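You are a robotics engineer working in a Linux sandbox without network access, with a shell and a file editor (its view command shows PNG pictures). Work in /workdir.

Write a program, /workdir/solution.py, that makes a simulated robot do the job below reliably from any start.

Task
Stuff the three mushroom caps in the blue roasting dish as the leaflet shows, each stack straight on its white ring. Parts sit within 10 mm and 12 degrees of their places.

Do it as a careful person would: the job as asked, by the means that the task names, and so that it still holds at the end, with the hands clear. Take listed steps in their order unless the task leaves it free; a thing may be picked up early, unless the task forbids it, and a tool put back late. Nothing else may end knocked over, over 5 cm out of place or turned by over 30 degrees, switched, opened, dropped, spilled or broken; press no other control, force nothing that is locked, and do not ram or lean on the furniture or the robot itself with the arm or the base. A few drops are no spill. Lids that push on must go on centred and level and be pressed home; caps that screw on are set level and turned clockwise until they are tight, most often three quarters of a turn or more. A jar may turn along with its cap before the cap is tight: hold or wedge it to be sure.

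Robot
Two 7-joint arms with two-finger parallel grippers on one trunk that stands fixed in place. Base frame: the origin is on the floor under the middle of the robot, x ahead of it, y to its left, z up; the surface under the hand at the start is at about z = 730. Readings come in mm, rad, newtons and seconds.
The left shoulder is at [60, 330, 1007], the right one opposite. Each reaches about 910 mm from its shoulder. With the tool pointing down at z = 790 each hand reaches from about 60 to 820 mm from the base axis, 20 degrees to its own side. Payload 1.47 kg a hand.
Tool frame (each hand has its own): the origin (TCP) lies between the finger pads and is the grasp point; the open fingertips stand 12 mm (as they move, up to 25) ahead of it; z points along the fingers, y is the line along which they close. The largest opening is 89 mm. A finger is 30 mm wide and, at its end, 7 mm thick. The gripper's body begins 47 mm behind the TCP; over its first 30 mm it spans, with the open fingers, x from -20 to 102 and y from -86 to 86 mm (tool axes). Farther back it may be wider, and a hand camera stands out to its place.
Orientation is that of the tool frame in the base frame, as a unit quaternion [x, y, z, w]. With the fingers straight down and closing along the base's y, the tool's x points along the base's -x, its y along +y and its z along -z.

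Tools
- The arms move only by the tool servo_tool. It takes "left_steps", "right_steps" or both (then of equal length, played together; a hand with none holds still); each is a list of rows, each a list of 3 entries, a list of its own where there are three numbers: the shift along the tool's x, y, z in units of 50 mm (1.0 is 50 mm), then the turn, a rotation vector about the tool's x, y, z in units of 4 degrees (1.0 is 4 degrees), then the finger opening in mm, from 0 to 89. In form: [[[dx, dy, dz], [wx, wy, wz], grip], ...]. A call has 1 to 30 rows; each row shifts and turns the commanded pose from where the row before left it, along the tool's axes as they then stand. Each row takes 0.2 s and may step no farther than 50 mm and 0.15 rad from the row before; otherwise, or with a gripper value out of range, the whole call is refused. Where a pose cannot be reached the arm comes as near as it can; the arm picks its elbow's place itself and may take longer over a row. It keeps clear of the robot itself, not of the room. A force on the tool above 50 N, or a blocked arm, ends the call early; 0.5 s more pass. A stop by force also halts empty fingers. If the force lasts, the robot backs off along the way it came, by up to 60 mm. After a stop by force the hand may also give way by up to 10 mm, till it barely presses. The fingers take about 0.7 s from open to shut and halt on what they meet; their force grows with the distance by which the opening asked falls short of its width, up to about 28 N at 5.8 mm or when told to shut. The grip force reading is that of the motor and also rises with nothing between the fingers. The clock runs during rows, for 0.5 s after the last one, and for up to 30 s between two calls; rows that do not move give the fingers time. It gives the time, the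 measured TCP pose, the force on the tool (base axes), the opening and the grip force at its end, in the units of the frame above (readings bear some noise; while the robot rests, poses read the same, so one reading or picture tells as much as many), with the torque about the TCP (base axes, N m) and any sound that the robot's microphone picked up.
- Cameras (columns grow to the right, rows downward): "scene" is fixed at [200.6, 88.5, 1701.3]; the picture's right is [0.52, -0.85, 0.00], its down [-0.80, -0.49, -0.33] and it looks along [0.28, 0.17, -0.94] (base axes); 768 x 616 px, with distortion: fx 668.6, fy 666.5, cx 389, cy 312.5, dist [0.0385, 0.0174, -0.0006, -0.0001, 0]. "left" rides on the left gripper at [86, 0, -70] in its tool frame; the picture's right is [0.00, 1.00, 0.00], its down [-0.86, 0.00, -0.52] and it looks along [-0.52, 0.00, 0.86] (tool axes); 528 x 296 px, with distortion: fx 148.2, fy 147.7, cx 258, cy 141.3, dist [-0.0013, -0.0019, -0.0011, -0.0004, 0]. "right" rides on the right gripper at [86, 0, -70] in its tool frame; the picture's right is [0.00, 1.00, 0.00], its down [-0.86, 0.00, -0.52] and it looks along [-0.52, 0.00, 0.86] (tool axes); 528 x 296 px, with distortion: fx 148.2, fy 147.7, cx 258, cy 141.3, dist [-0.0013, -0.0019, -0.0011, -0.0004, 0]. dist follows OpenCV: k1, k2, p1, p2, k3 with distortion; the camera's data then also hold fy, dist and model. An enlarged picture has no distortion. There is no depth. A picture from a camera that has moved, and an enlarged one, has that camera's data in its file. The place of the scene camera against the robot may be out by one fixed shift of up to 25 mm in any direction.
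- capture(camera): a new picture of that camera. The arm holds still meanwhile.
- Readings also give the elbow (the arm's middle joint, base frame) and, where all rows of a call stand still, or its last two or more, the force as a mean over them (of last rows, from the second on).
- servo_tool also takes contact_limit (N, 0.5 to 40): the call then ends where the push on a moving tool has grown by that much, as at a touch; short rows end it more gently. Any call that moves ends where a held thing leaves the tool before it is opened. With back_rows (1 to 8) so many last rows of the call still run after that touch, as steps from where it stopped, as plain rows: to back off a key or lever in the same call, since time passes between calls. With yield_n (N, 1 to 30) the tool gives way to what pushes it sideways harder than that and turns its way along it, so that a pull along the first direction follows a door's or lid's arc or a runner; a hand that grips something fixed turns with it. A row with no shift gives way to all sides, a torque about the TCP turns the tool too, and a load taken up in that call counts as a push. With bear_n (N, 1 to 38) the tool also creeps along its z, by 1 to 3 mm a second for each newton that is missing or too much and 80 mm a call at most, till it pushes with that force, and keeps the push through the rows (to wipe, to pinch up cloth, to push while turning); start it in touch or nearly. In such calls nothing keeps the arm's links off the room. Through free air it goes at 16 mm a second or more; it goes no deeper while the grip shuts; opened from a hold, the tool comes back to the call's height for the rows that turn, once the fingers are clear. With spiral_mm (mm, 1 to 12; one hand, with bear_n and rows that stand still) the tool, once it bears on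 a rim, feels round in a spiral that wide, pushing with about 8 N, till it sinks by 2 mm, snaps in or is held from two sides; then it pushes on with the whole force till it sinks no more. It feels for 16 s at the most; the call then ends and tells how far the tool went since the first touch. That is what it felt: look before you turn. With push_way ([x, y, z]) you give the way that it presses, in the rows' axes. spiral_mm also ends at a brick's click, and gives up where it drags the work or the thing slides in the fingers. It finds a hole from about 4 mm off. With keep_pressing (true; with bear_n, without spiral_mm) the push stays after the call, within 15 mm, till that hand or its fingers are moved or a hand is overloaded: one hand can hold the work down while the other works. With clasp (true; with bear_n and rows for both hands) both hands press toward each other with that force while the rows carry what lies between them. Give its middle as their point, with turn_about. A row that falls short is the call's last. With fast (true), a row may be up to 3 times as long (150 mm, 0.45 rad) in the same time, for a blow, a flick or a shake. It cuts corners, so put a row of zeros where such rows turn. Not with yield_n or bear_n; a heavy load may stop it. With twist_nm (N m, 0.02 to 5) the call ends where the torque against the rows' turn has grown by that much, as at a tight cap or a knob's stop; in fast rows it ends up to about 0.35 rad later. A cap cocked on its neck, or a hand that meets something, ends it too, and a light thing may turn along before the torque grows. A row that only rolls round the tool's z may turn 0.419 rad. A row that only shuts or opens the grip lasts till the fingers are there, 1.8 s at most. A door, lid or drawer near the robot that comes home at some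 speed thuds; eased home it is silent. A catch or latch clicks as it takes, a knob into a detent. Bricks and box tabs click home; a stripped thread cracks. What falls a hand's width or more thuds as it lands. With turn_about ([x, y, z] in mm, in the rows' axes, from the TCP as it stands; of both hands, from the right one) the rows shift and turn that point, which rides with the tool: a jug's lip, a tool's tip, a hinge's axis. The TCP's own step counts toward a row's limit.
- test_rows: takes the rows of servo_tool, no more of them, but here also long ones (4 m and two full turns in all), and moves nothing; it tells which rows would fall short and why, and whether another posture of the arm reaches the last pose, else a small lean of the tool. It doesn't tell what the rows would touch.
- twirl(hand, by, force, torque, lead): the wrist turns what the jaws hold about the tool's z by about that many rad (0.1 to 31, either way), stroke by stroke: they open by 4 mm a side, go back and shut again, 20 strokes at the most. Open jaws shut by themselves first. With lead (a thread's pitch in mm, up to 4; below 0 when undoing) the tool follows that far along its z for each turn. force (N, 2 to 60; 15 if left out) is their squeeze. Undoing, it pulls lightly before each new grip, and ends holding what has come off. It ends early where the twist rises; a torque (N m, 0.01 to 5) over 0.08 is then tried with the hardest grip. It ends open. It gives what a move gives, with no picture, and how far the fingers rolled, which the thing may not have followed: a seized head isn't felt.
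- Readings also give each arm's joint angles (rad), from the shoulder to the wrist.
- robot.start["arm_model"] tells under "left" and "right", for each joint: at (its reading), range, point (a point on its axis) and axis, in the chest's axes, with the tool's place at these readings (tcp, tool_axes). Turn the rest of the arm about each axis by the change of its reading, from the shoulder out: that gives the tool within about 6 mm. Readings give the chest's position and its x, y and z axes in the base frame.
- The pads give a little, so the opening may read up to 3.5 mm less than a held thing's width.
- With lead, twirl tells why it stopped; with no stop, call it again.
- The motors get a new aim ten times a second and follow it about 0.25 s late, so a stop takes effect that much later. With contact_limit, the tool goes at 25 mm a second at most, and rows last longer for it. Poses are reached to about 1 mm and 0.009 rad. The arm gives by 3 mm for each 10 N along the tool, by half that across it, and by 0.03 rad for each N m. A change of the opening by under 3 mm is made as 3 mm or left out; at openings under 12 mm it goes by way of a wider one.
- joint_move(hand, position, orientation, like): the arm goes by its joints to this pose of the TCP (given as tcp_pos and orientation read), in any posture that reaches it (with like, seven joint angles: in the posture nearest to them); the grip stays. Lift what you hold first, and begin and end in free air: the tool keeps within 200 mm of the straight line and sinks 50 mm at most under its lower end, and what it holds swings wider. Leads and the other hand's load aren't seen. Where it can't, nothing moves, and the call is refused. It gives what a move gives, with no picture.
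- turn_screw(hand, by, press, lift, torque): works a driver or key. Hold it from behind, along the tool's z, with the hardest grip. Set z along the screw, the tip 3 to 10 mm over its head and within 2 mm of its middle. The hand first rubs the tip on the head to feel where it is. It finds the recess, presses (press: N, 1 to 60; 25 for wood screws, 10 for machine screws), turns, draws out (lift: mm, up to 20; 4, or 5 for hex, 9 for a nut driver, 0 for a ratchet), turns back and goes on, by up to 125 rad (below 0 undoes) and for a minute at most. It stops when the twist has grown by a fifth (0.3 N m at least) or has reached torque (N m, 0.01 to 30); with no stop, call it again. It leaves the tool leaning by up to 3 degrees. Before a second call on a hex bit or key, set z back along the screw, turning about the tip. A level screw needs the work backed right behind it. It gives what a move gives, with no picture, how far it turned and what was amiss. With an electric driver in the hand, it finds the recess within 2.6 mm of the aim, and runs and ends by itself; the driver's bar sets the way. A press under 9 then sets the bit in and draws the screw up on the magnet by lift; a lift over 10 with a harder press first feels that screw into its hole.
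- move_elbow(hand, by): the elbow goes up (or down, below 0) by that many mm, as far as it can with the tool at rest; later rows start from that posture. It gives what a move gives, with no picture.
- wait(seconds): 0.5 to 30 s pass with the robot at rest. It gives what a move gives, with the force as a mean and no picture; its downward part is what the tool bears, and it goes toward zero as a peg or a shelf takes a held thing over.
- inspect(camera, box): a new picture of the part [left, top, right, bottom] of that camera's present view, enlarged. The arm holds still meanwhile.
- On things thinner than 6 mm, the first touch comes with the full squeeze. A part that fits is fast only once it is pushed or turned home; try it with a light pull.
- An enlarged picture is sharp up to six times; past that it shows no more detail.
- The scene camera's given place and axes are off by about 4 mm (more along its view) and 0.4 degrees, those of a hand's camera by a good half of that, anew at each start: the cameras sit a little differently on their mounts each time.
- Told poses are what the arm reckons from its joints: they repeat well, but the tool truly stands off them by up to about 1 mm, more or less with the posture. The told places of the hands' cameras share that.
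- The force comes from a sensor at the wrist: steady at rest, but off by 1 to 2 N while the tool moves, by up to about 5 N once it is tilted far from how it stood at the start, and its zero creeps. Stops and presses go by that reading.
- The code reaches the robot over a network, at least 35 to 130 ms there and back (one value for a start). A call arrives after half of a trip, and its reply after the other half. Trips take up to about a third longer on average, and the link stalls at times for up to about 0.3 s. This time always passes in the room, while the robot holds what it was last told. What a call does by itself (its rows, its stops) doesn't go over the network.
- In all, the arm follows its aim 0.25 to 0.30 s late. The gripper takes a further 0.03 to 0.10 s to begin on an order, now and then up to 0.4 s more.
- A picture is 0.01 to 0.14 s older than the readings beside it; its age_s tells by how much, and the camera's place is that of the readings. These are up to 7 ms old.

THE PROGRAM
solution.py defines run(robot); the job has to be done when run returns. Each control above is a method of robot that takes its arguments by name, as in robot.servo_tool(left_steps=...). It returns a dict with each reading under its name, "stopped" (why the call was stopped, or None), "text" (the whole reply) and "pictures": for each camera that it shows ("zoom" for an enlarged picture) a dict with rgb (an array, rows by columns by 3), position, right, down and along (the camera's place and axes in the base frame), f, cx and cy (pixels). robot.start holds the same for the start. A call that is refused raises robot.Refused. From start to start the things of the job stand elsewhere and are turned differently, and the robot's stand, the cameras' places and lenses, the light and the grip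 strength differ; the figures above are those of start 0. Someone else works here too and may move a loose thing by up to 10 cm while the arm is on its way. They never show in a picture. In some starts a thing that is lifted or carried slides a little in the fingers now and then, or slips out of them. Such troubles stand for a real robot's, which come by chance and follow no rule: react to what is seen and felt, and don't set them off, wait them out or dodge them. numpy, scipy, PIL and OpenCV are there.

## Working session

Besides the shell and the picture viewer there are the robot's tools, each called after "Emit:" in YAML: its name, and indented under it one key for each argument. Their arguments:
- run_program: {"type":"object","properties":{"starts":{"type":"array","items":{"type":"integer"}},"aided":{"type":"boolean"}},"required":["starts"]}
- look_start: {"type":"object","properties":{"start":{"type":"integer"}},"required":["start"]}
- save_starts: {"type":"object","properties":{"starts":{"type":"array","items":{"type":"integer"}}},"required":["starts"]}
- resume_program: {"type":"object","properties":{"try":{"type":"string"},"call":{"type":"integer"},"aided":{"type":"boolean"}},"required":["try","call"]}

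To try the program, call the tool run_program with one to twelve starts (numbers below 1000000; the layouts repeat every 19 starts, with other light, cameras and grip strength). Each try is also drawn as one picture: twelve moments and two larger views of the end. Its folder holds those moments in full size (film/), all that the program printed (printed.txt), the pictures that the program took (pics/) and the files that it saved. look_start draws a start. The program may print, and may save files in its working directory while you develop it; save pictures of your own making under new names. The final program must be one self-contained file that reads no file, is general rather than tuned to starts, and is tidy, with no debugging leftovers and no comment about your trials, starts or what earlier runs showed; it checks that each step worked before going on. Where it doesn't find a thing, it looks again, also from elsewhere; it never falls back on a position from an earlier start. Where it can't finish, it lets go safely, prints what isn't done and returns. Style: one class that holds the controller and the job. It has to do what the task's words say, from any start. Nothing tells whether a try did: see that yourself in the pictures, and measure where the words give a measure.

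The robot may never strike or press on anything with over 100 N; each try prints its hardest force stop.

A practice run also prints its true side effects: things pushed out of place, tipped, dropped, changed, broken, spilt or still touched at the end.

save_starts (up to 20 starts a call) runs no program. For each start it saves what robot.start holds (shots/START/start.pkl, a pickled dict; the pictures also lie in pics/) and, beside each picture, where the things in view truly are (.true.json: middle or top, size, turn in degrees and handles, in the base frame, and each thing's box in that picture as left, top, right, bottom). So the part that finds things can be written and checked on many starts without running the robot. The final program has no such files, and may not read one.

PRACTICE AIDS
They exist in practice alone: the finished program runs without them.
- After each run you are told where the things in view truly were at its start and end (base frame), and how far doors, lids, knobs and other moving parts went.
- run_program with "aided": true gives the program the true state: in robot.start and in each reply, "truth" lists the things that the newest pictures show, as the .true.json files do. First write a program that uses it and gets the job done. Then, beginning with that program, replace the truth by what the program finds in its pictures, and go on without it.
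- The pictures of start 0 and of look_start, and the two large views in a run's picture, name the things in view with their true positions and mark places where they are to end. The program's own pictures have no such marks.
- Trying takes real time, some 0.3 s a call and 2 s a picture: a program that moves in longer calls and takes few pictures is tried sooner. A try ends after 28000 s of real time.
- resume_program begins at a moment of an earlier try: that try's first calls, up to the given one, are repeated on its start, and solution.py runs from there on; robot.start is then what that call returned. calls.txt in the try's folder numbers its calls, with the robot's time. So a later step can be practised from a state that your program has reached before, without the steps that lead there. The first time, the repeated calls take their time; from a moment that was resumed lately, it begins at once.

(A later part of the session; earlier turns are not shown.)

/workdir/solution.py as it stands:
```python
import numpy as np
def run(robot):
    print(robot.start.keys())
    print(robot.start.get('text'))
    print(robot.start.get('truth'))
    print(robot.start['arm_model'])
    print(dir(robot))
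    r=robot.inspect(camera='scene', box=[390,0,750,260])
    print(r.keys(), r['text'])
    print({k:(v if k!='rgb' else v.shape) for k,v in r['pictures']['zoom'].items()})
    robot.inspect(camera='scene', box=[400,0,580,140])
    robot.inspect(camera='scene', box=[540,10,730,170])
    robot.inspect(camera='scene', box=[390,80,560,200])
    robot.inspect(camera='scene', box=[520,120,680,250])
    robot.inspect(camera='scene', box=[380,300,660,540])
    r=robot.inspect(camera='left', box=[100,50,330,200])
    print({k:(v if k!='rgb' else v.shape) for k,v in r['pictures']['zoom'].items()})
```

View /workdir/pics/m0.png

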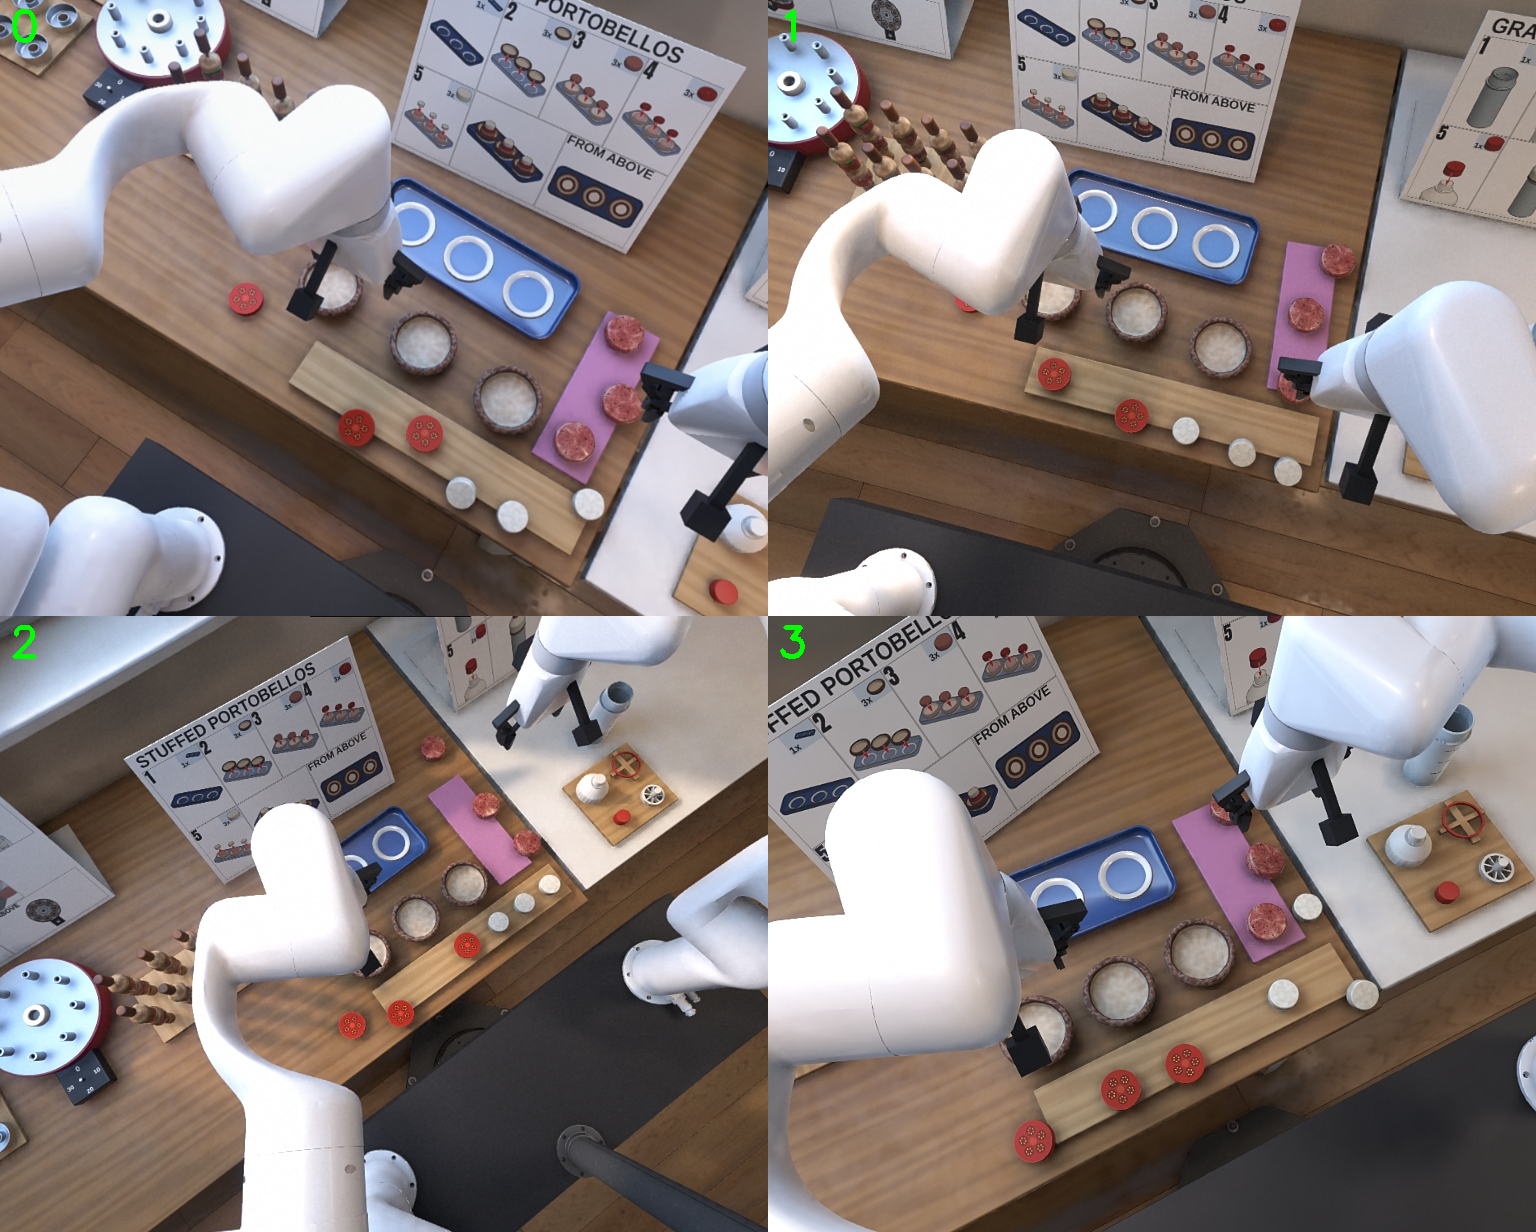

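View /workdir/pics/m1.png

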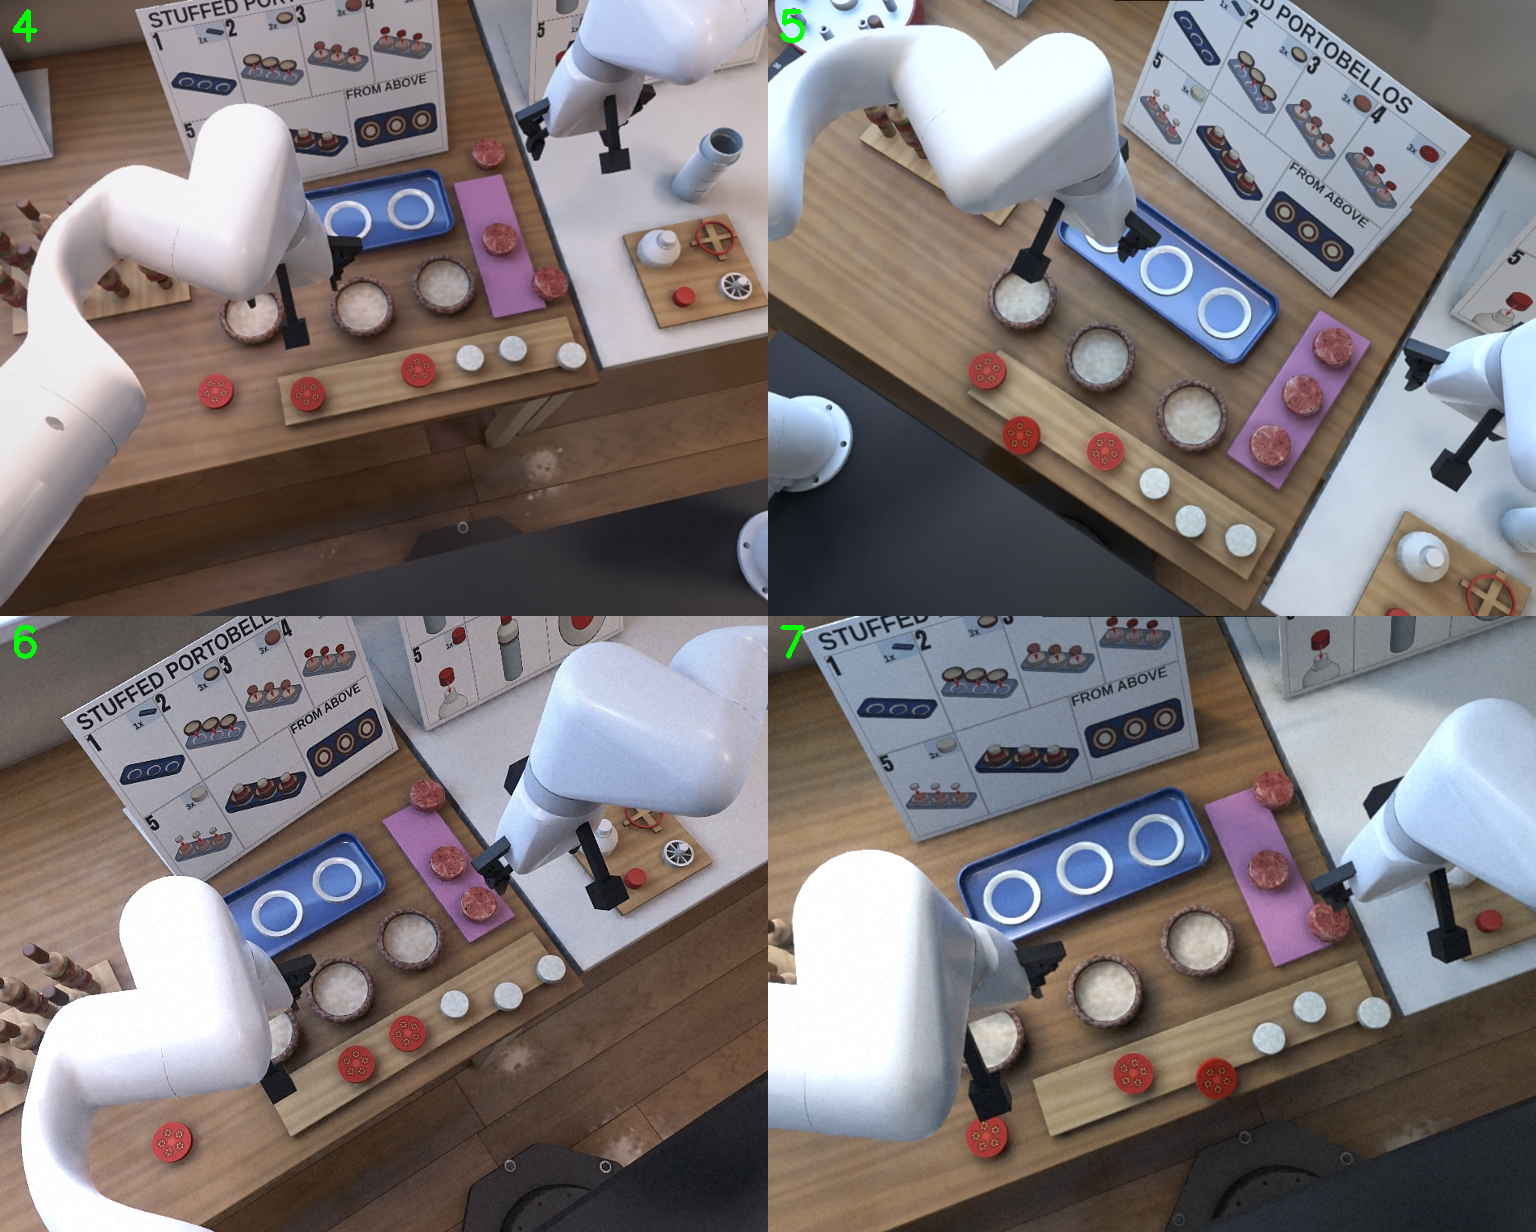

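View /workdir/pics/m2.png

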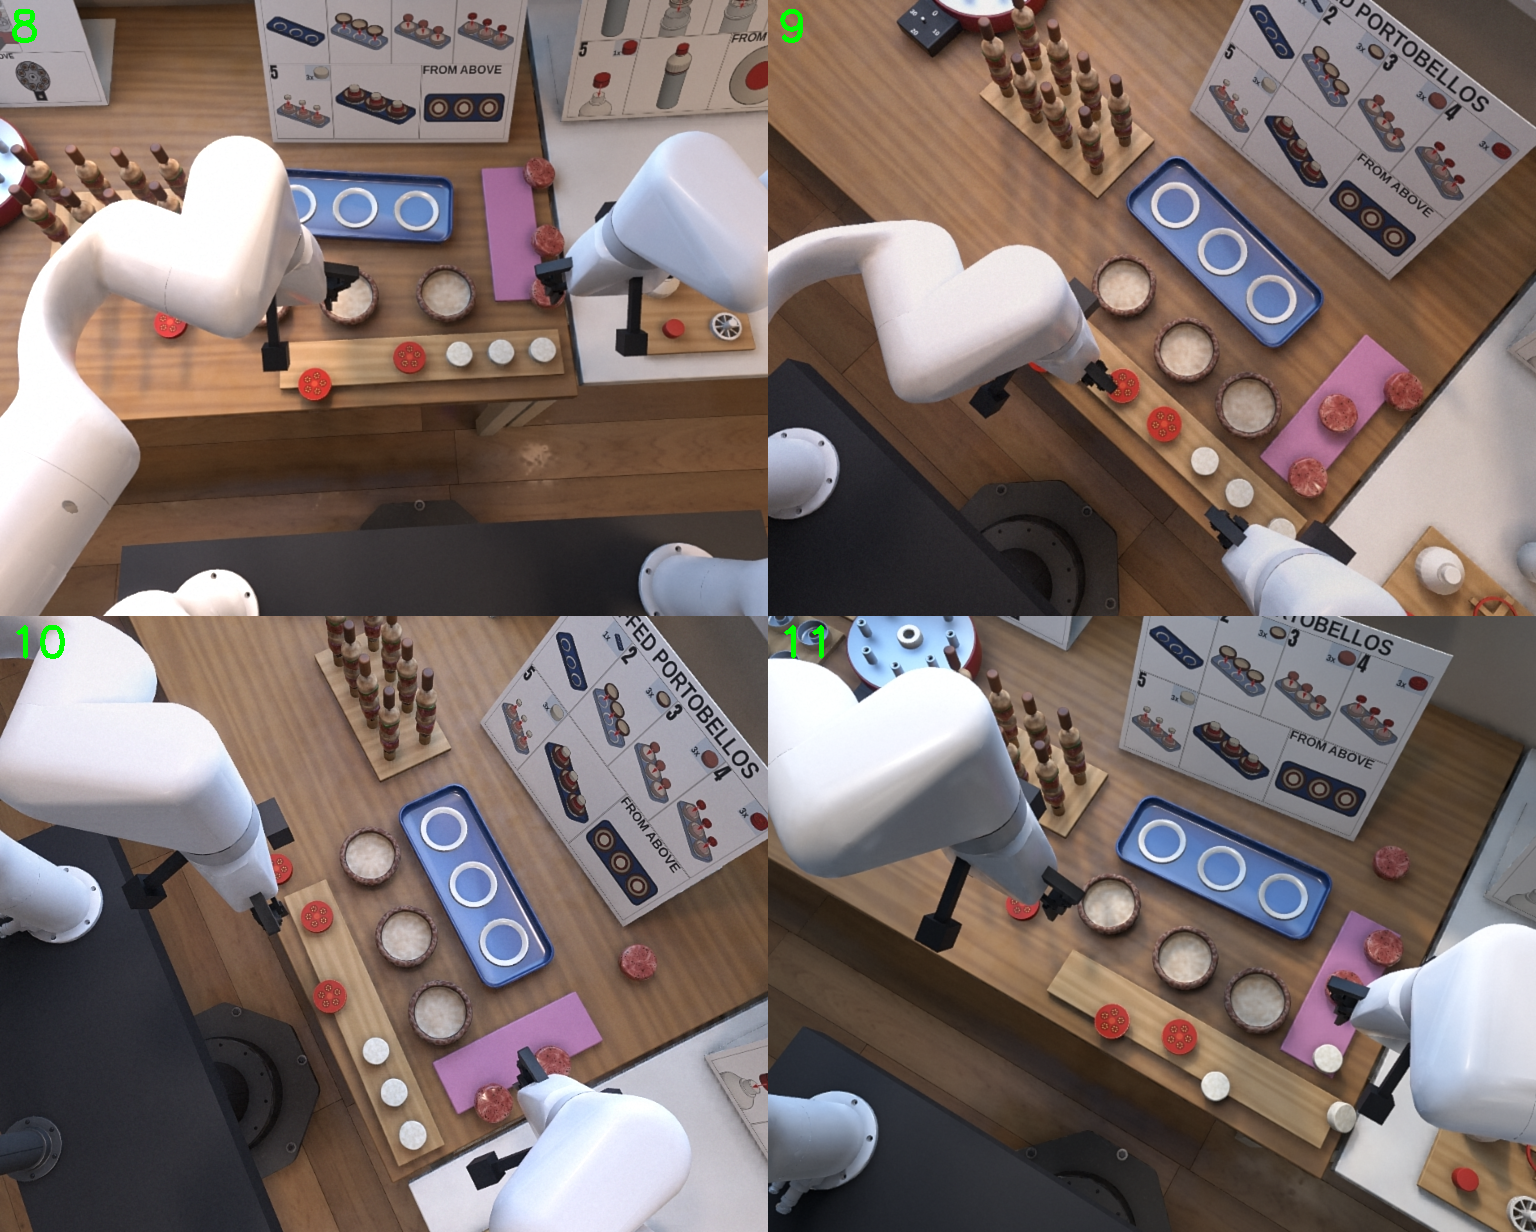

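View /workdir/pics/m3.png

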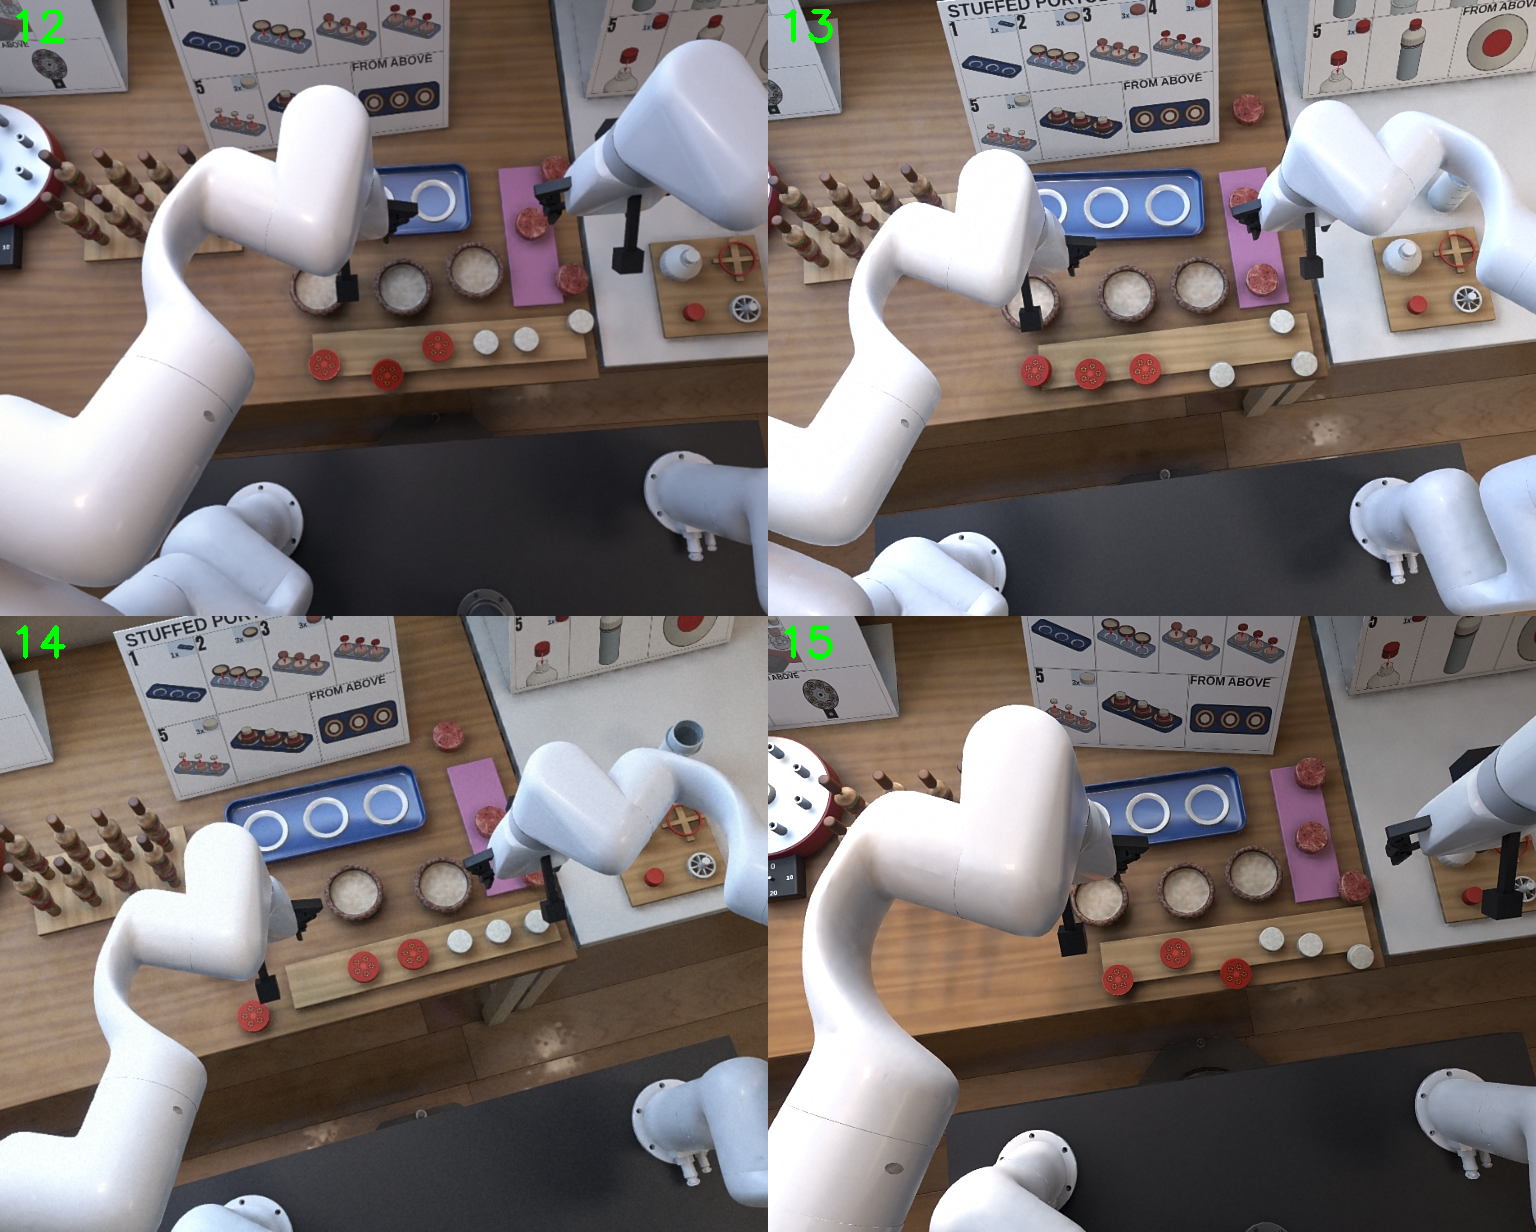

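View /workdir/pics/m4.png

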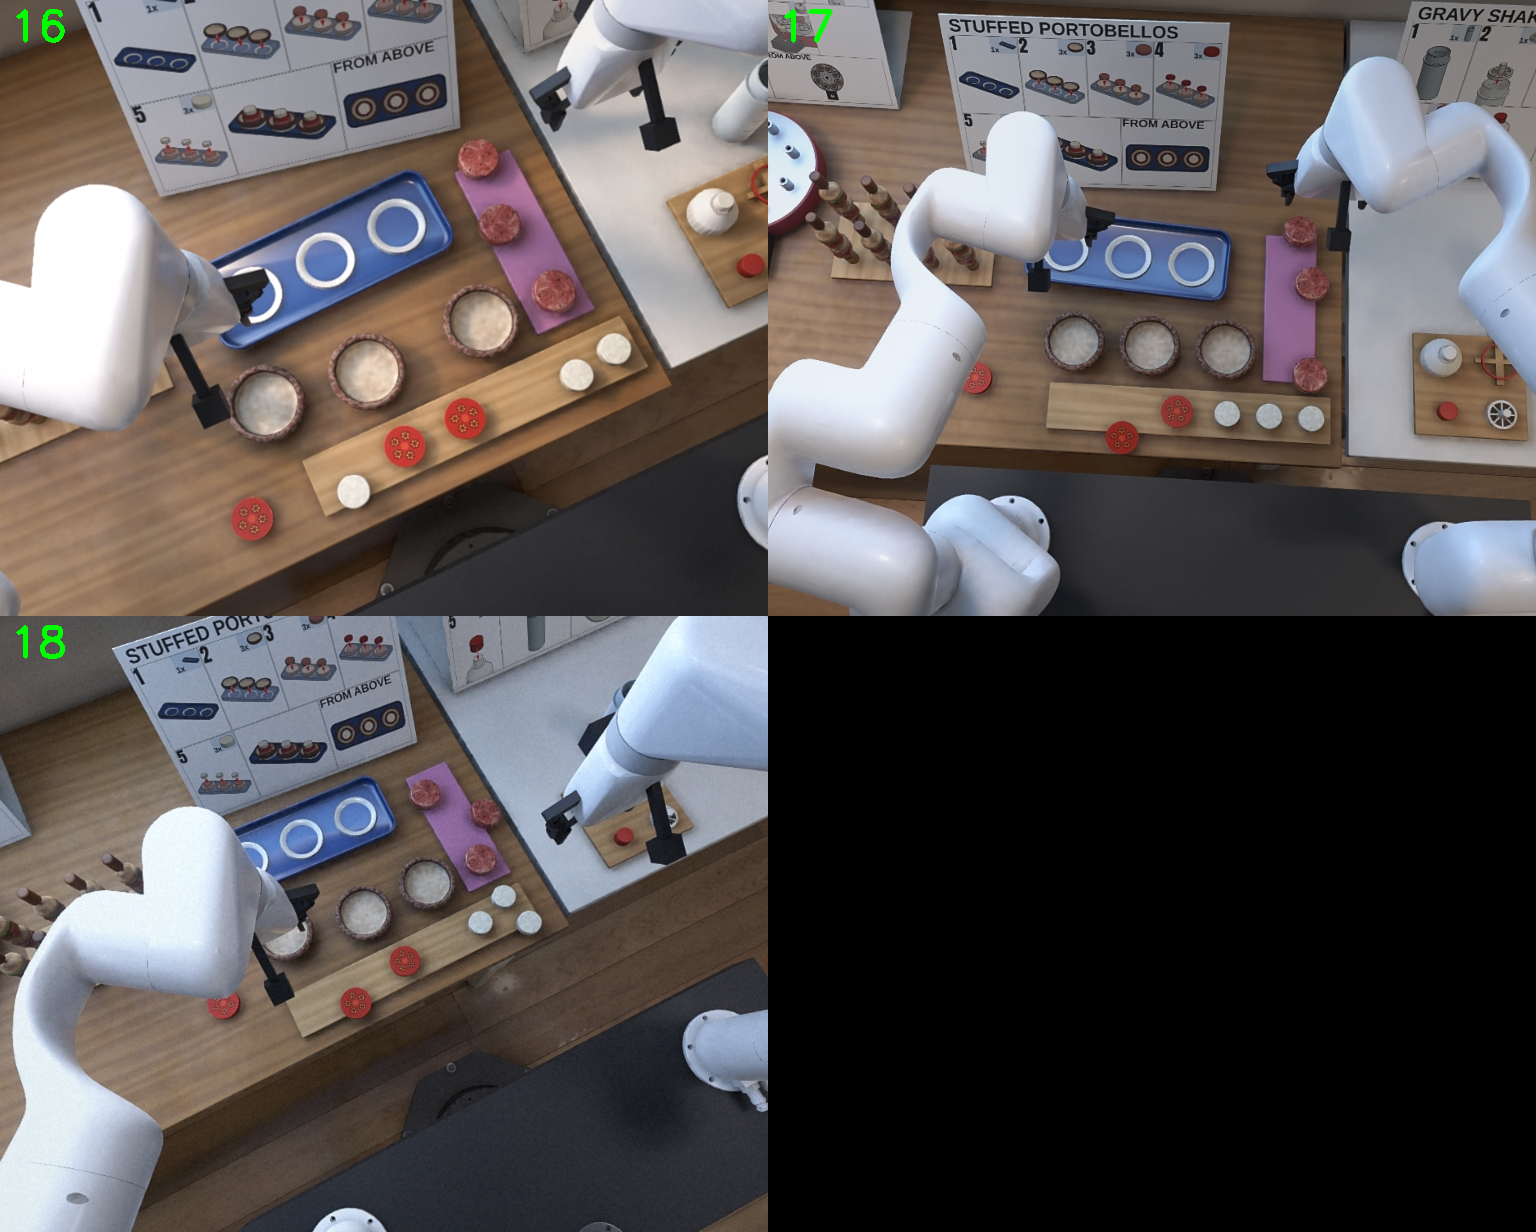

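```bash
cd /workdir; mkdir -p dev; cat > dev/base.py <<'E'
import numpy as np, pickle
from scipy.spatial.transform import Rotation as Rot
DOWN=np.diag([-1.,1,-1])
def ori(yaw=0,tilt=0):
    return Rot.from_euler('z',yaw,degrees=True).as_matrix()@Rot.from_euler('y',-tilt,degrees=True).as_matrix()@DOWN
class B:
    def __init__(s,robot):
        s.r=robot; s.last=dict(robot.start); s.grip={h:min(89,robot.start[h+'_grip_width']) for h in('left','right')}
    def pose(s,h):
        return np.array(s.last[h+'_tcp_pos'],float),Rot.from_quat(s.last[h+'_orientation']).as_matrix()
    def call(s,name,**k):
        r=getattr(s.r,name)(**k); s.last.update(r); return r
    def move(s,h,p,R=None,grip=None,step=40,**k):
        p0,R0=s.pose(h); p=np.array(p,float)
        if R is None:R=R0
        if grip is not None: s.grip[h]=grip
        w=Rot.from_matrix(R0.T@R).as_rotvec()
        n=int(max(1,np.ceil(np.linalg.norm(p-p0)/step),np.ceil(np.linalg.norm(w)/0.13)))
        rows=[];Rc=R0
        for i in range(n):
            rows.append([(Rc.T@(p-p0)/n/50).tolist(),(np.degrees(w)/n/4).tolist(),s.grip[h]])
            Rc=Rc@Rot.from_rotvec(w/n).as_matrix()
        for i in range(0,n,30):
            r=s.call('servo_tool',**{h+'_steps':rows[i:i+30]},**k)
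            if r['stopped']:break
        return r
    def jaw(s,h,g,n=1):
        s.grip[h]=g
        return s.call('servo_tool',**{h+'_steps':[[[0,0,0],[0,0,0],g]]*n})
    def say(s,h,t=''):
        l=s.last
        print(t,'t',l['time'],l[h+'_tcp_pos'],l[h+'_orientation'],'F',l[h+'_wrist_force'],'w',l[h+'_grip_width'],l[h+'_gripper_force'],l['stopped'])
    def truth(s,name):
        return [(t['centre'],t['tilt'],t['foot_top_z']) for t in s.last['truth'] if name in t['name']]
    def zoom(s,h,P,half):
        p,R=s.pose(h); c=p+R@[86,0,-70]
        ax=np.array([[0,1,0],[-.8562,0,-.5167],[-.5167,0,.8562]])@R.T
        v=ax@(np.array(P)-c); u=258+148.2*v[0]/v[2]; w=141.3+147.7*v[1]/v[2]
        hw=148.2*half/v[2]
        return s.call('inspect',camera=h,box=[int(max(0,u-hw*1.78)),int(max(0,w-hw)),int(min(528,u+hw*1.78)),int(min(296,w+hw))])
E
cat dev/base.py > solution.py; cat >> solution.py <<'E'
def run(robot):
    b=B(robot); h='left'
    r=b.move(h,[400,370,860],ori(0)); print(r.keys()); print(r['text']); print(r['pictures'].keys())
    b.say(h)
    b.move(h,[365,385,780],ori(0)); b.say(h)
    for g in [89,75,62,50,40,25,12,0]:
        b.jaw(h,g); b.say(h,'jaw')
        b.call('capture',camera='left')
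        r=b.move(h,[365,385,725],ori(0),step=3,contact_limit=3); b.say(h,'touch %d'%g)
        if g==89: print(r['text'])
        b.call('wait',seconds=0.5); b.say(h,'  rest')
        b.move(h,[365,385,770],ori(0)); b.say(h,'  up')
    b.jaw(h,89)
    b.move(h,[400,366,830],ori(0)); b.zoom(h,[485,366,745],60)
    b.move(h,[330,366,790],ori(0,30)); b.say(h); b.zoom(h,[485,366,745],50)
    b.move(h,[330,366,850],ori(0,0));
    b.move(h,[590,213,850],ori(0,0)); b.zoom(h,[638,213,741],110)
    b.call('capture',camera='left')
    b.call('capture',camera='scene')
    b.move(h,[638,213,830],ori(0,0),grip=0)
    for p in [[638,213],[638,213+36],[638-36,213]]:
        b.move(h,p+[790],ori(0,0))
        r=b.move(h,p+[725],ori(0),step=3,contact_limit=2); b.say(h,'touch dish')
        b.move(h,p+[800],ori(0,0))
    for p in [[479,202],[479,202-44]]:
        b.move(h,p+[820],ori(0,0))
        r=b.move(h,p+[725],ori(0),step=2,contact_limit=2); b.say(h,'touch cap')
        b.move(h,p+[820],ori(0,0))
E
```

```text
(no output)
```

Emit:
run_program:
  starts: [0]
  aided: true

```text
start 0: the program ran to its end; ended at 90 s after 68 calls; force stops 0; side effects: none; picture: runs/003_start0/film.png
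truly, at the start (base frame, mm): roasting dish middle [638.0, 213.0, 741.0], turned -93.0 degrees; mushroom cap middle [485.0, 366.0, 745.0], turned 91.0 degrees; lamb patty middle [464.0, -48.0, 747.0], turned 89.0 degrees; tomato slice middle [404.0, 467.0, 736.0], turned -14.0 degrees; goat cheese round middle [324.0, 52.0, 746.0], turned -164.0 degrees; mushroom cap middle [479.0, 202.0, 745.0], turned 126.0 degrees; lamb patty middle [547.0, -80.0, 747.0], turned 8.0 degrees; tomato slice middle [326.0, 220.0, 745.0], turned 149.0 degrees; goat cheese round middle [332.0, -21.0, 748.0], turned -52.0 degrees; mushroom cap middle [469.0, 58.0, 745.0], turned -175.0 degrees; lamb patty middle [644.0, -41.0, 747.0], turned -46.0 degrees; tomato slice middle [367.0, 134.0, 746.0], turned 140.0 degrees; goat cheese round middle [399.0, -100.0, 748.0], turned 163.0 degrees; lamb skewer middle [594.0, 487.0, 829.0], turned 90.0 degrees; topping board middle [367.0, 115.0, 735.0], turned -90.0 degrees; lamb skewer middle [658.0, 487.0, 829.0], turned 137.0 degrees
truly, at the end (base frame, mm): roasting dish middle [638.0, 213.0, 741.0], turned -93.0 degrees; mushroom cap middle [485.0, 366.0, 745.0], turned 91.0 degrees; lamb patty middle [464.0, -48.0, 747.0], turned 89.0 degrees; tomato slice middle [404.0, 467.0, 736.0], turned -14.0 degrees; goat cheese round middle [324.0, 51.0, 746.0], turned -164.0 degrees; mushroom cap middle [479.0, 213.0, 745.0], turned 125.0 degrees; lamb patty middle [547.0, -80.0, 747.0], turned 8.0 degrees; tomato slice middle [326.0, 220.0, 745.0], turned 148.0 degrees; goat cheese round middle [332.0, -21.0, 748.0], turned -51.0 degrees; mushroom cap middle [469.0, 58.0, 745.0], turned -175.0 degrees; lamb patty middle [644.0, -41.0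, 747.0], turned -46.0 degrees; tomato slice middle [367.0, 134.0, 746.0], turned 140.0 degrees; goat cheese round middle [399.0, -100.0, 748.0], turned 163.0 degrees; topping board middle [367.0, 115.0, 735.0], turned -90.0 degrees; patty board middle [547.0, -48.0, 734.0], turned -91.0 degrees; shaker lid middle [477.0, -282.0, 766.0], turned 90.0 degrees
 0.1] w 24.8 0.0 None
jaw t 36.2 [365.2, 385.3, 770.1] [0.0, 1.0, -0.001, 0.001] F [-0.2, 0.2, -0.4] w 11.8 0.0 None
touch 12 t 38.4 [365.2, 384.3, 755.3] [0.001, 1.0, -0.001, 0.001] F [-0.4, -0.3, 0.1] w 11.8 0.1 stopped in row 7 (left hand): the force on the tool changed by as much as was asked; the commanded pose now lies on the row's line, as far along as the tool got
  rest t 39.5 [365.0, 384.4, 755.3] [0.001, 1.0, -0.001, 0.001] F [-0.1, -0.2, 0.2] w 11.8 0.0 None
  up t 40.3 [364.8, 386.3, 770.1] [0.0, 1.0, 0.002, -0.001] F [0.3, -0.8, -0.4] w 11.8 0.1 None
jaw t 41.3 [365.2, 386.1, 770.3] [0.0, 1.0, 0.002, -0.001] F [-0.1, -0.4, -0.3] w 0.0 22.9 None
touch 0 t 43.6 [365.4, 385.1, 754.6] [0.0, 1.0, 0.002, -0.001] F [-0.1, -0.2, 0.7] w 0.0 22.2 stopped in row 8 (left hand): the force on the tool changed by as much as was asked; the commanded pose now lies on the row's line, as far along as the tool got
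  rest t 44.7 [365.4, 385.1, 754.6] [0.0, 1.0, 0.002, -0.001] F [0.1, 0.2, 0.5] w 0.0 22.6 None
  up t 45.5 [364.3, 385.4, 770.1] [-0.001, 1.0, -0.001, 0.002] F [0.1, -0.3, -0.4] w 0.0 22.0 None
 t 49.9 [330.0, 365.8, 790.4] [0.0, 0.967, 0.002, 0.256] F [0.2, 0.1, -0.3] w 88.8 0.1 None
touch dish t 61.5 [638.8, 211.6, 759.7] [-0.001, 1.0, 0.001, 0.003] F [0.0, 0.0, -0.1] w 0.0 22.7 stopped in row 13 (left hand): the force on the tool changed by as much as was asked; the commanded pose now lies on the row's line, as far along as the tool got
touch dish t 67.1 [638.6, 248.6, 763.5] [-0.001, 1.0, 0.0, -0.002] F [0.0, -0.2, 0.2] w 0.0 23.0 stopped in row 11 (left hand): the force on the tool changed by as much as was asked; the commanded pose now lies on the row's line, as far along as the tool got
touch dish t 72.7 [602.0, 212.7, 763.4] [0.003, 1.0, 0.0, -0.001] F [0.3, 0.0, -0.1] w 0.0 22.8 stopped in row 11 (left hand): the force on the tool changed by as much as was asked; the commanded pose now lies on the row's line, as far along as the tool got
touch cap t 81.9 [479.9, 202.7, 768.5] [-0.003, 1.0, 0.0, -0.002] F [-0.1, -0.1, 0.2] w 0.0 22.4 stopped in row 28 (left hand): the force on the tool changed by as much as was asked; the commanded pose now lies on the row's line, as far along as the tool got
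touch cap t 89.3 [478.6, 157.6, 777.3] [0.0, 1.0, 0.0, -0.002] F [0.1, -0.3, 0.5] w 0.0 23.0 stopped in row 23 (left hand): the force on the tool changed by as much as was asked; the commanded pose now lies on the row's line, as far along as the tool got
```

```bash
cd /workdir; cut -c1-330 runs/003_start0/printed.txt | head -90; ls runs/003_start0/pics | tr '\n' ' '
```

```text
dict_keys(['stopped', 'text', 'time', 'left_tcp_pos', 'left_orientation', 'left_wrist_force', 'left_torque', 'left_grip_width', 'left_gripper_force', 'left_joint angles', 'left_elbow', 'right_tcp_pos', 'right_orientation', 'right_wrist_force', 'right_torque', 'right_grip_width', 'right_gripper_force', 'right_joint angles', 'righ
time: 1.6
left_tcp_pos: [399.7, 369.5, 860.2]
left_orientation: [0.0, 1.0, -0.001, 0.0]
left_wrist_force: [0.2, -0.2, 0.1]
left_torque: [0.04, 0.02, 0.0]
left_grip_width: 88.8
left_gripper_force: 0.1
left_joint angles: [1.079, -0.663, -1.185, 2.599, -0.754, 0.981, -2.677]
left_elbow: [25.0, 498.1, 1249.9]
right_tcp_pos: [452.0, -99.2, 1047.6]
right_orientation: [0.0, 1.0, 0.0, 0.0]
right_wrist_force: [-0.1, 0.1, 0.2]
right_torque: [0.0, -0.01, -0.01]
right_grip_width: 88.8
right_gripper_force: 0.2
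right_joint angles: [0.463, -0.084, 0.066, 1.902, 0.005, 1.323, -2.615]
right_elbow: [83.1, -315.0, 1303.2]
left joints allow a turn about the tool's z of: [0.524, -6.283]
chest position: [-0.1, 0.3, 1006.9]
chest axes: [[1.0, 0.0001, 0.0], [-0.0001, 1.0, 0.0], [0.0, 0.0, 1.0]]
dict_keys([])
 t 1.6 [399.7, 369.5, 860.2] [0.0, 1.0, -0.001, 0.0] F [0.2, -0.2, 0.1] w 88.8 0.1 None
 t 2.8 [365.3, 385.9, 780.2] [0.0, 1.0, 0.0, 0.0] F [-0.2, 0.2, -0.1] w 88.8 0.1 None
jaw t 3.6 [365.2, 385.7, 780.2] [0.0, 1.0, 0.0, 0.0] F [0.0, -0.3, 0.1] w 88.8 0.0 None
touch 89 t 6.7 [365.6, 385.1, 752.2] [0.0, 1.0, -0.001, 0.0] F [-0.4, 0.3, 0.9] w 88.8 0.7 stopped in row 12 (left hand): the force on the tool changed by as much as was asked; the commanded pose now lies on the row's line, as far along as the tool got
time: 6.7
left_tcp_pos: [365.6, 385.1, 752.2]
left_orientation: [0.0, 1.0, -0.001, 0.0]
left_wrist_force: [-0.4, 0.3, 0.9]
left_torque: [-0.06, -0.02, 0.0]
left_grip_width: 88.8
left_gripper_force: 0.7
left_joint angles: [1.323, -0.497, -1.698, 2.738, -1.019, 0.586, -2.599]
left_elbow: [74.9, 484.0, 1261.0]
right_tcp_pos: [452.0, -99.2, 1047.6]
right_orientation: [0.0, 1.0, 0.0, 0.0]
right_wrist_force: [0.1, -0.3, 0.1]
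right_torque: [0.04, 0.02, -0.01]
right_grip_width: 88.8
right_gripper_force: 0.0
right_joint angles: [0.463, -0.084, 0.066, 1.902, 0.005, 1.323, -2.615]
right_elbow: [83.1, -315.0, 1303.2]
left joints allow a turn about the tool's z of: [0.524, -6.283]
chest position: [-0.1, 0.3, 1006.9]
chest axes: [[1.0, 0.0, 0.0], [0.0, 1.0, 0.0], [0.0, 0.0, 1.0]]
stopped in row 12 (left hand): the force on the tool changed by as much as was asked; the commanded pose now lies on the row's line, as far along as the tool got
  rest t 7.8 [365.6, 385.1, 752.2] [-0.001, 1.0, 0.0, 0.0] F [0.4, -0.3, 0.6] w 88.8 0.0 None
  up t 8.6 [365.0, 385.3, 770.4] [0.0, 1.0, 0.0, 0.001] F [0.1, -0.5, -0.1] w 88.8 0.1 None
jaw t 9.6 [365.2, 385.4, 770.3] [0.0, 1.0, 0.0, 0.001] F [-0.2, -0.1, -0.3] w 74.7 0.1 None
touch 75 t 12.2 [364.8, 386.3, 749.4] [0.0, 1.0, -0.001, 0.001] F [-0.1, -0.1, 0.9] w 74.7 0.5 stopped in row 9 (left hand): the force on the tool changed by as much as was asked; the commanded pose now lies on the row's line, as far along as the tool got
  rest t 13.3 [365.1, 385.6, 749.3] [0.0, 1.0, 0.0, 0.001] F [0.0, 0.0, 0.1] w 74.7 0.1 None
  up t 14.1 [364.6, 384.7, 769.9] [0.0, 1.0, 0.0, 0.001] F [-0.3, -0.4, 0.0] w 74.7 0.0 None
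jaw t 15.2 [365.0, 385.1, 770.2] [0.0, 1.0, 0.0, 0.001] F [0.0, -0.3, -0.1] w 62.2 0.0 None
touch 62 t 17.7 [365.3, 384.6, 750.9] [-0.001, 1.0, 0.0, 0.001] F [-0.3, -0.3, 1.1] w 62.2 0.1 stopped in row 9 (left hand): the force on the tool changed by as much as was asked; the commanded pose now lies on the row's line, as far along as the tool got
  rest t 18.8 [365.2, 384.6, 750.9] [0.0, 1.0, 0.0, 0.001] F [0.3, -0.3, 0.3] w 62.2 0.5 None
  up t 19.6 [364.4, 385.0, 770.0] [0.0, 1.0, 0.002, -0.004] F [-0.1, 0.0, -0.4] w 62.2 0.1 None
jaw t 20.6 [364.7, 385.0, 770.0] [0.0, 1.0, 0.001, -0.004] F [0.3, -0.4, -0.1] w 50.0 0.0 None
touch 50 t 22.9 [364.6, 384.8, 753.0] [0.0, 1.0, 0.001, -0.004] F [0.4, -0.4, 0.1] w 50.0 0.0 stopped in row 8 (left hand): the force on the tool changed by as much as was asked; the commanded pose now lies on the row's line, as far along as the tool got
  rest t 24.0 [364.7, 384.8, 753.0] [0.0, 1.0, 0.0, -0.002] F [0.4, -0.2, 0.1] w 50.0 0.1 None
  up t 24.9 [364.6, 384.9, 770.0] [0.001, 1.0, 0.0, 0.0] F [-0.2, -0.4, -0.4] w 50.0 0.0 None
jaw t 25.9 [365.3, 385.7, 770.2] [0.0, 1.0, 0.001, -0.001] F [0.2, -0.3, 0.0] w 40.0 0.1 None
touch 40 t 28.2 [365.2, 385.9, 754.3] [0.0, 1.0, 0.001, -0.001] F [-0.3, 0.1, 0.9] w 40.0 0.0 stopped in row 8 (left hand): the force on the tool changed by as much as was asked; the commanded pose now lies on the row's line, as far along as the tool got
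  rest t 29.3 [365.2, 385.7, 754.4] [0.0, 1.0, 0.001, 0.0] F [0.4, -0.2, 0.0] w 40.0 0.1 None
  up t 30.1 [364.3, 385.4, 769.9] [0.001, 1.0, 0.001, 0.0] F [0.2, -0.4, -0.3] w 40.0 0.1 None
jaw t 31.1 [364.4, 385.3, 769.9] [0.001, 1.0, -0.001, 0.001] F [-0.1, -0.1, -0.5] w 24.8 0.0 None
touch 25 t 33.2 [365.0, 384.8, 755.2] [0.0, 1.0, -0.001, 0.001] F [0.0, -0.4, 0.6] w 24.8 0.2 stopped in row 7 (left hand): the force on the tool changed by as much as was asked; the commanded pose now lies on the row's line, as far along as the tool got
  rest t 34.3 [364.8, 384.8, 755.2] [0.001, 1.0, -0.001, 0.001] F [0.5, -0.2, 0.4] w 24.8 0.0 None
  up t 35.2 [365.0, 385.2, 770.0] [0.001, 1.0, -0.001, 0.001] F [-0.1, -0.2, 0.1] w 24.8 0.0 None
jaw t 36.2 [365.2, 385.3, 770.1] [0.0, 1.0, -0.001, 0.001] F [-0.2, 0.2, -0.4] w 11.8 0.0 None
touch 12 t 38.4 [365.2, 384.3, 755.3] [0.001, 1.0, -0.001, 0.001] F [-0.4, -0.3, 0.1] w 11.8 0.1 stopped in row 7 (left hand): the force on the tool changed by as much as was asked; the commanded pose now lies on the row's line, as far along as the tool got
  rest t 39.5 [365.0, 384.4, 755.3] [0.001, 1.0, -0.001, 0.001] F [-0.1, -0.2, 0.2] w 11.8 0.0 None
  up t 40.3 [364.8, 386.3, 770.1] [0.0, 1.0, 0.002, -0.001] F [0.3, -0.8, -0.4] w 11.8 0.1 None
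jaw t 41.3 [365.2, 386.1, 770.3] [0.0, 1.0, 0.002, -0.001] F [-0.1, -0.4, -0.3] w 0.0 22.9 None
touch 0 t 43.6 [365.4, 385.1, 754.6] [0.0, 1.0, 0.002, -0.001] F [-0.1, -0.2, 0.7] w 0.0 22.2 stopped in row 8 (left hand): the force on the tool changed by as much as was asked; the commanded pose now lies on the row's line, as far along as the tool got
  rest t 44.7 [365.4, 385.1, 754.6] [0.0, 1.0, 0.002, -0.001] F [0.1, 0.2, 0.5] w 0.0 22.6 None
  up t 45.5 [364.3, 385.4, 770.1] [-0.001, 1.0, -0.001, 0.002] F [0.1, -0.3, -0.4] w 0.0 22.0 None
 t 49.9 [330.0, 365.8, 790.4] [0.0, 0.967, 0.002, 0.256] F [0.2, 0.1, -0.3] w 88.8 0.1 None
touch dish t 61.5 [638.8, 211.6, 759.7] [-0.001, 1.0, 0.001, 0.003] F [0.0, 0.0, -0.1] w 0.0 22.7 stopped in row 13 (left hand): the force on the tool changed by as much as was asked; the commanded pose now lies on the row's line, as far along as the tool got
touch dish t 67.1 [638.6, 248.6, 763.5] [-0.001, 1.0, 0.0, -0.002] F [0.0, -0.2, 0.2] w 0.0 23.0 stopped in row 11 (left hand): the force on the tool changed by as much as was asked; the commanded pose now lies on the row's line, as far along as the tool got
touch dish t 72.7 [602.0, 212.7, 763.4] [0.003, 1.0, 0.0, -0.001] F [0.3, 0.0, -0.1] w 0.0 22.8 stopped in row 11 (left hand): the force on the tool changed by as much as was asked; the commanded pose now lies on the row's line, as far along as the tool got
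touch cap t 81.9 [479.9, 202.7, 768.5] [-0.003, 1.0, 0.0, -0.002] F [-0.1, -0.1, 0.2] w 0.0 22.4 stopped in row 28 (left hand): the force on the tool changed by as much as was asked; the commanded pose now lies on the row's line, as far along as the tool got
touch cap t 89.3 [478.6, 157.6, 777.3] [0.0, 1.0, 0.0, -0.002] F [0.1, -0.3, 0.5] w 0.0 23.0 stopped in row 23 (left hand): the force on the tool changed by as much as was asked; the commanded pose now lies on the row's line, as far along as the tool got
000_left.json 000_left.png 000_right.json 000_right.png 000_scene.json 000_scene.png 004_left.json 004_left.png 010_left.json 010_left.png 016_left.json 016_left.png 022_left.json 022_left.png 028_left.json 028_left.png 034_left.json 034_left.png 040_left.json 040_left.png 046_left.json 046_left.png 053_zoom.json 053_zoom.png 056_zoom.json 056_zoom.png 060_zoom.json 060_zoom.png 061_left.json 061_left.png 062_scene.json 062_scene.png 
```

```bash
cd /workdir; cat > dev/tile.py <<'E'
import sys,cv2,numpy as np
def tile(fs,out,cols=3,w=528):
    ims=[]
    for f in fs:
        i=cv2.imread(f) if isinstance(f,str) else f
        i=cv2.resize(i,(w,int(i.shape[0]*w/i.shape[1])),interpolation=cv2.INTER_AREA if i.shape[1]>w else cv2.INTER_CUBIC)
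        if isinstance(f,str): cv2.putText(i,f.split('/')[-1][:-4],(4,14),0,.5,(0,255,0),1)
        ims.append(i)
    rows=[]
    for k in range(0,len(ims),cols):
        r=ims[k:k+cols]; H=max(i.shape[0] for i in r)
        r=[np.pad(i,((0,H-i.shape[0]),(0,0),(0,0))) for i in r]
        r+= [r[0]*0]*(cols-len(r))
        rows.append(np.hstack(r))
    cv2.imwrite(out,np.vstack(rows))
if __name__=='__main__':
    tile(sys.argv[4:],sys.argv[1],int(sys.argv[2]),int(sys.argv[3]))
E
P=runs/003_start0/pics; python3 dev/tile.py pics/a.png 2 760 $P/004_left.png $P/022_left.png $P/053_zoom.png $P/056_zoom.png $P/060_zoom.png $P/061_left.png; cat $P/053_zoom.json $P/056_zoom.json; grep -o "left joints allow.*" runs/003_start0/printed.txt | head -2
```

```text
{"position": [314.1, 366.1, 900.0], "right": [-0.0014, 1.0, -0.0035], "down": [0.8551, 0.003, 0.5184], "along": [0.5184, -0.0022, -0.8551], "f": 537.9, "cx": 265.5, "cy": -10.0, "age_s": 0.033}{"position": [220.1, 365.8, 808.6], "right": [-0.0018, 1.0, 0.0044], "down": [0.4885, -0.003, 0.8726], "along": [0.8726, 0.0038, -0.4884], "f": 764.3, "cx": 266.2, "cy": -65.7, "age_s": 0.051}left joints allow a turn about the tool's z of", 'chest position', 'chest axes', 'truth', 'pictures'])
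left joints allow a turn about the tool's z of: [0.524, -6.283]
```

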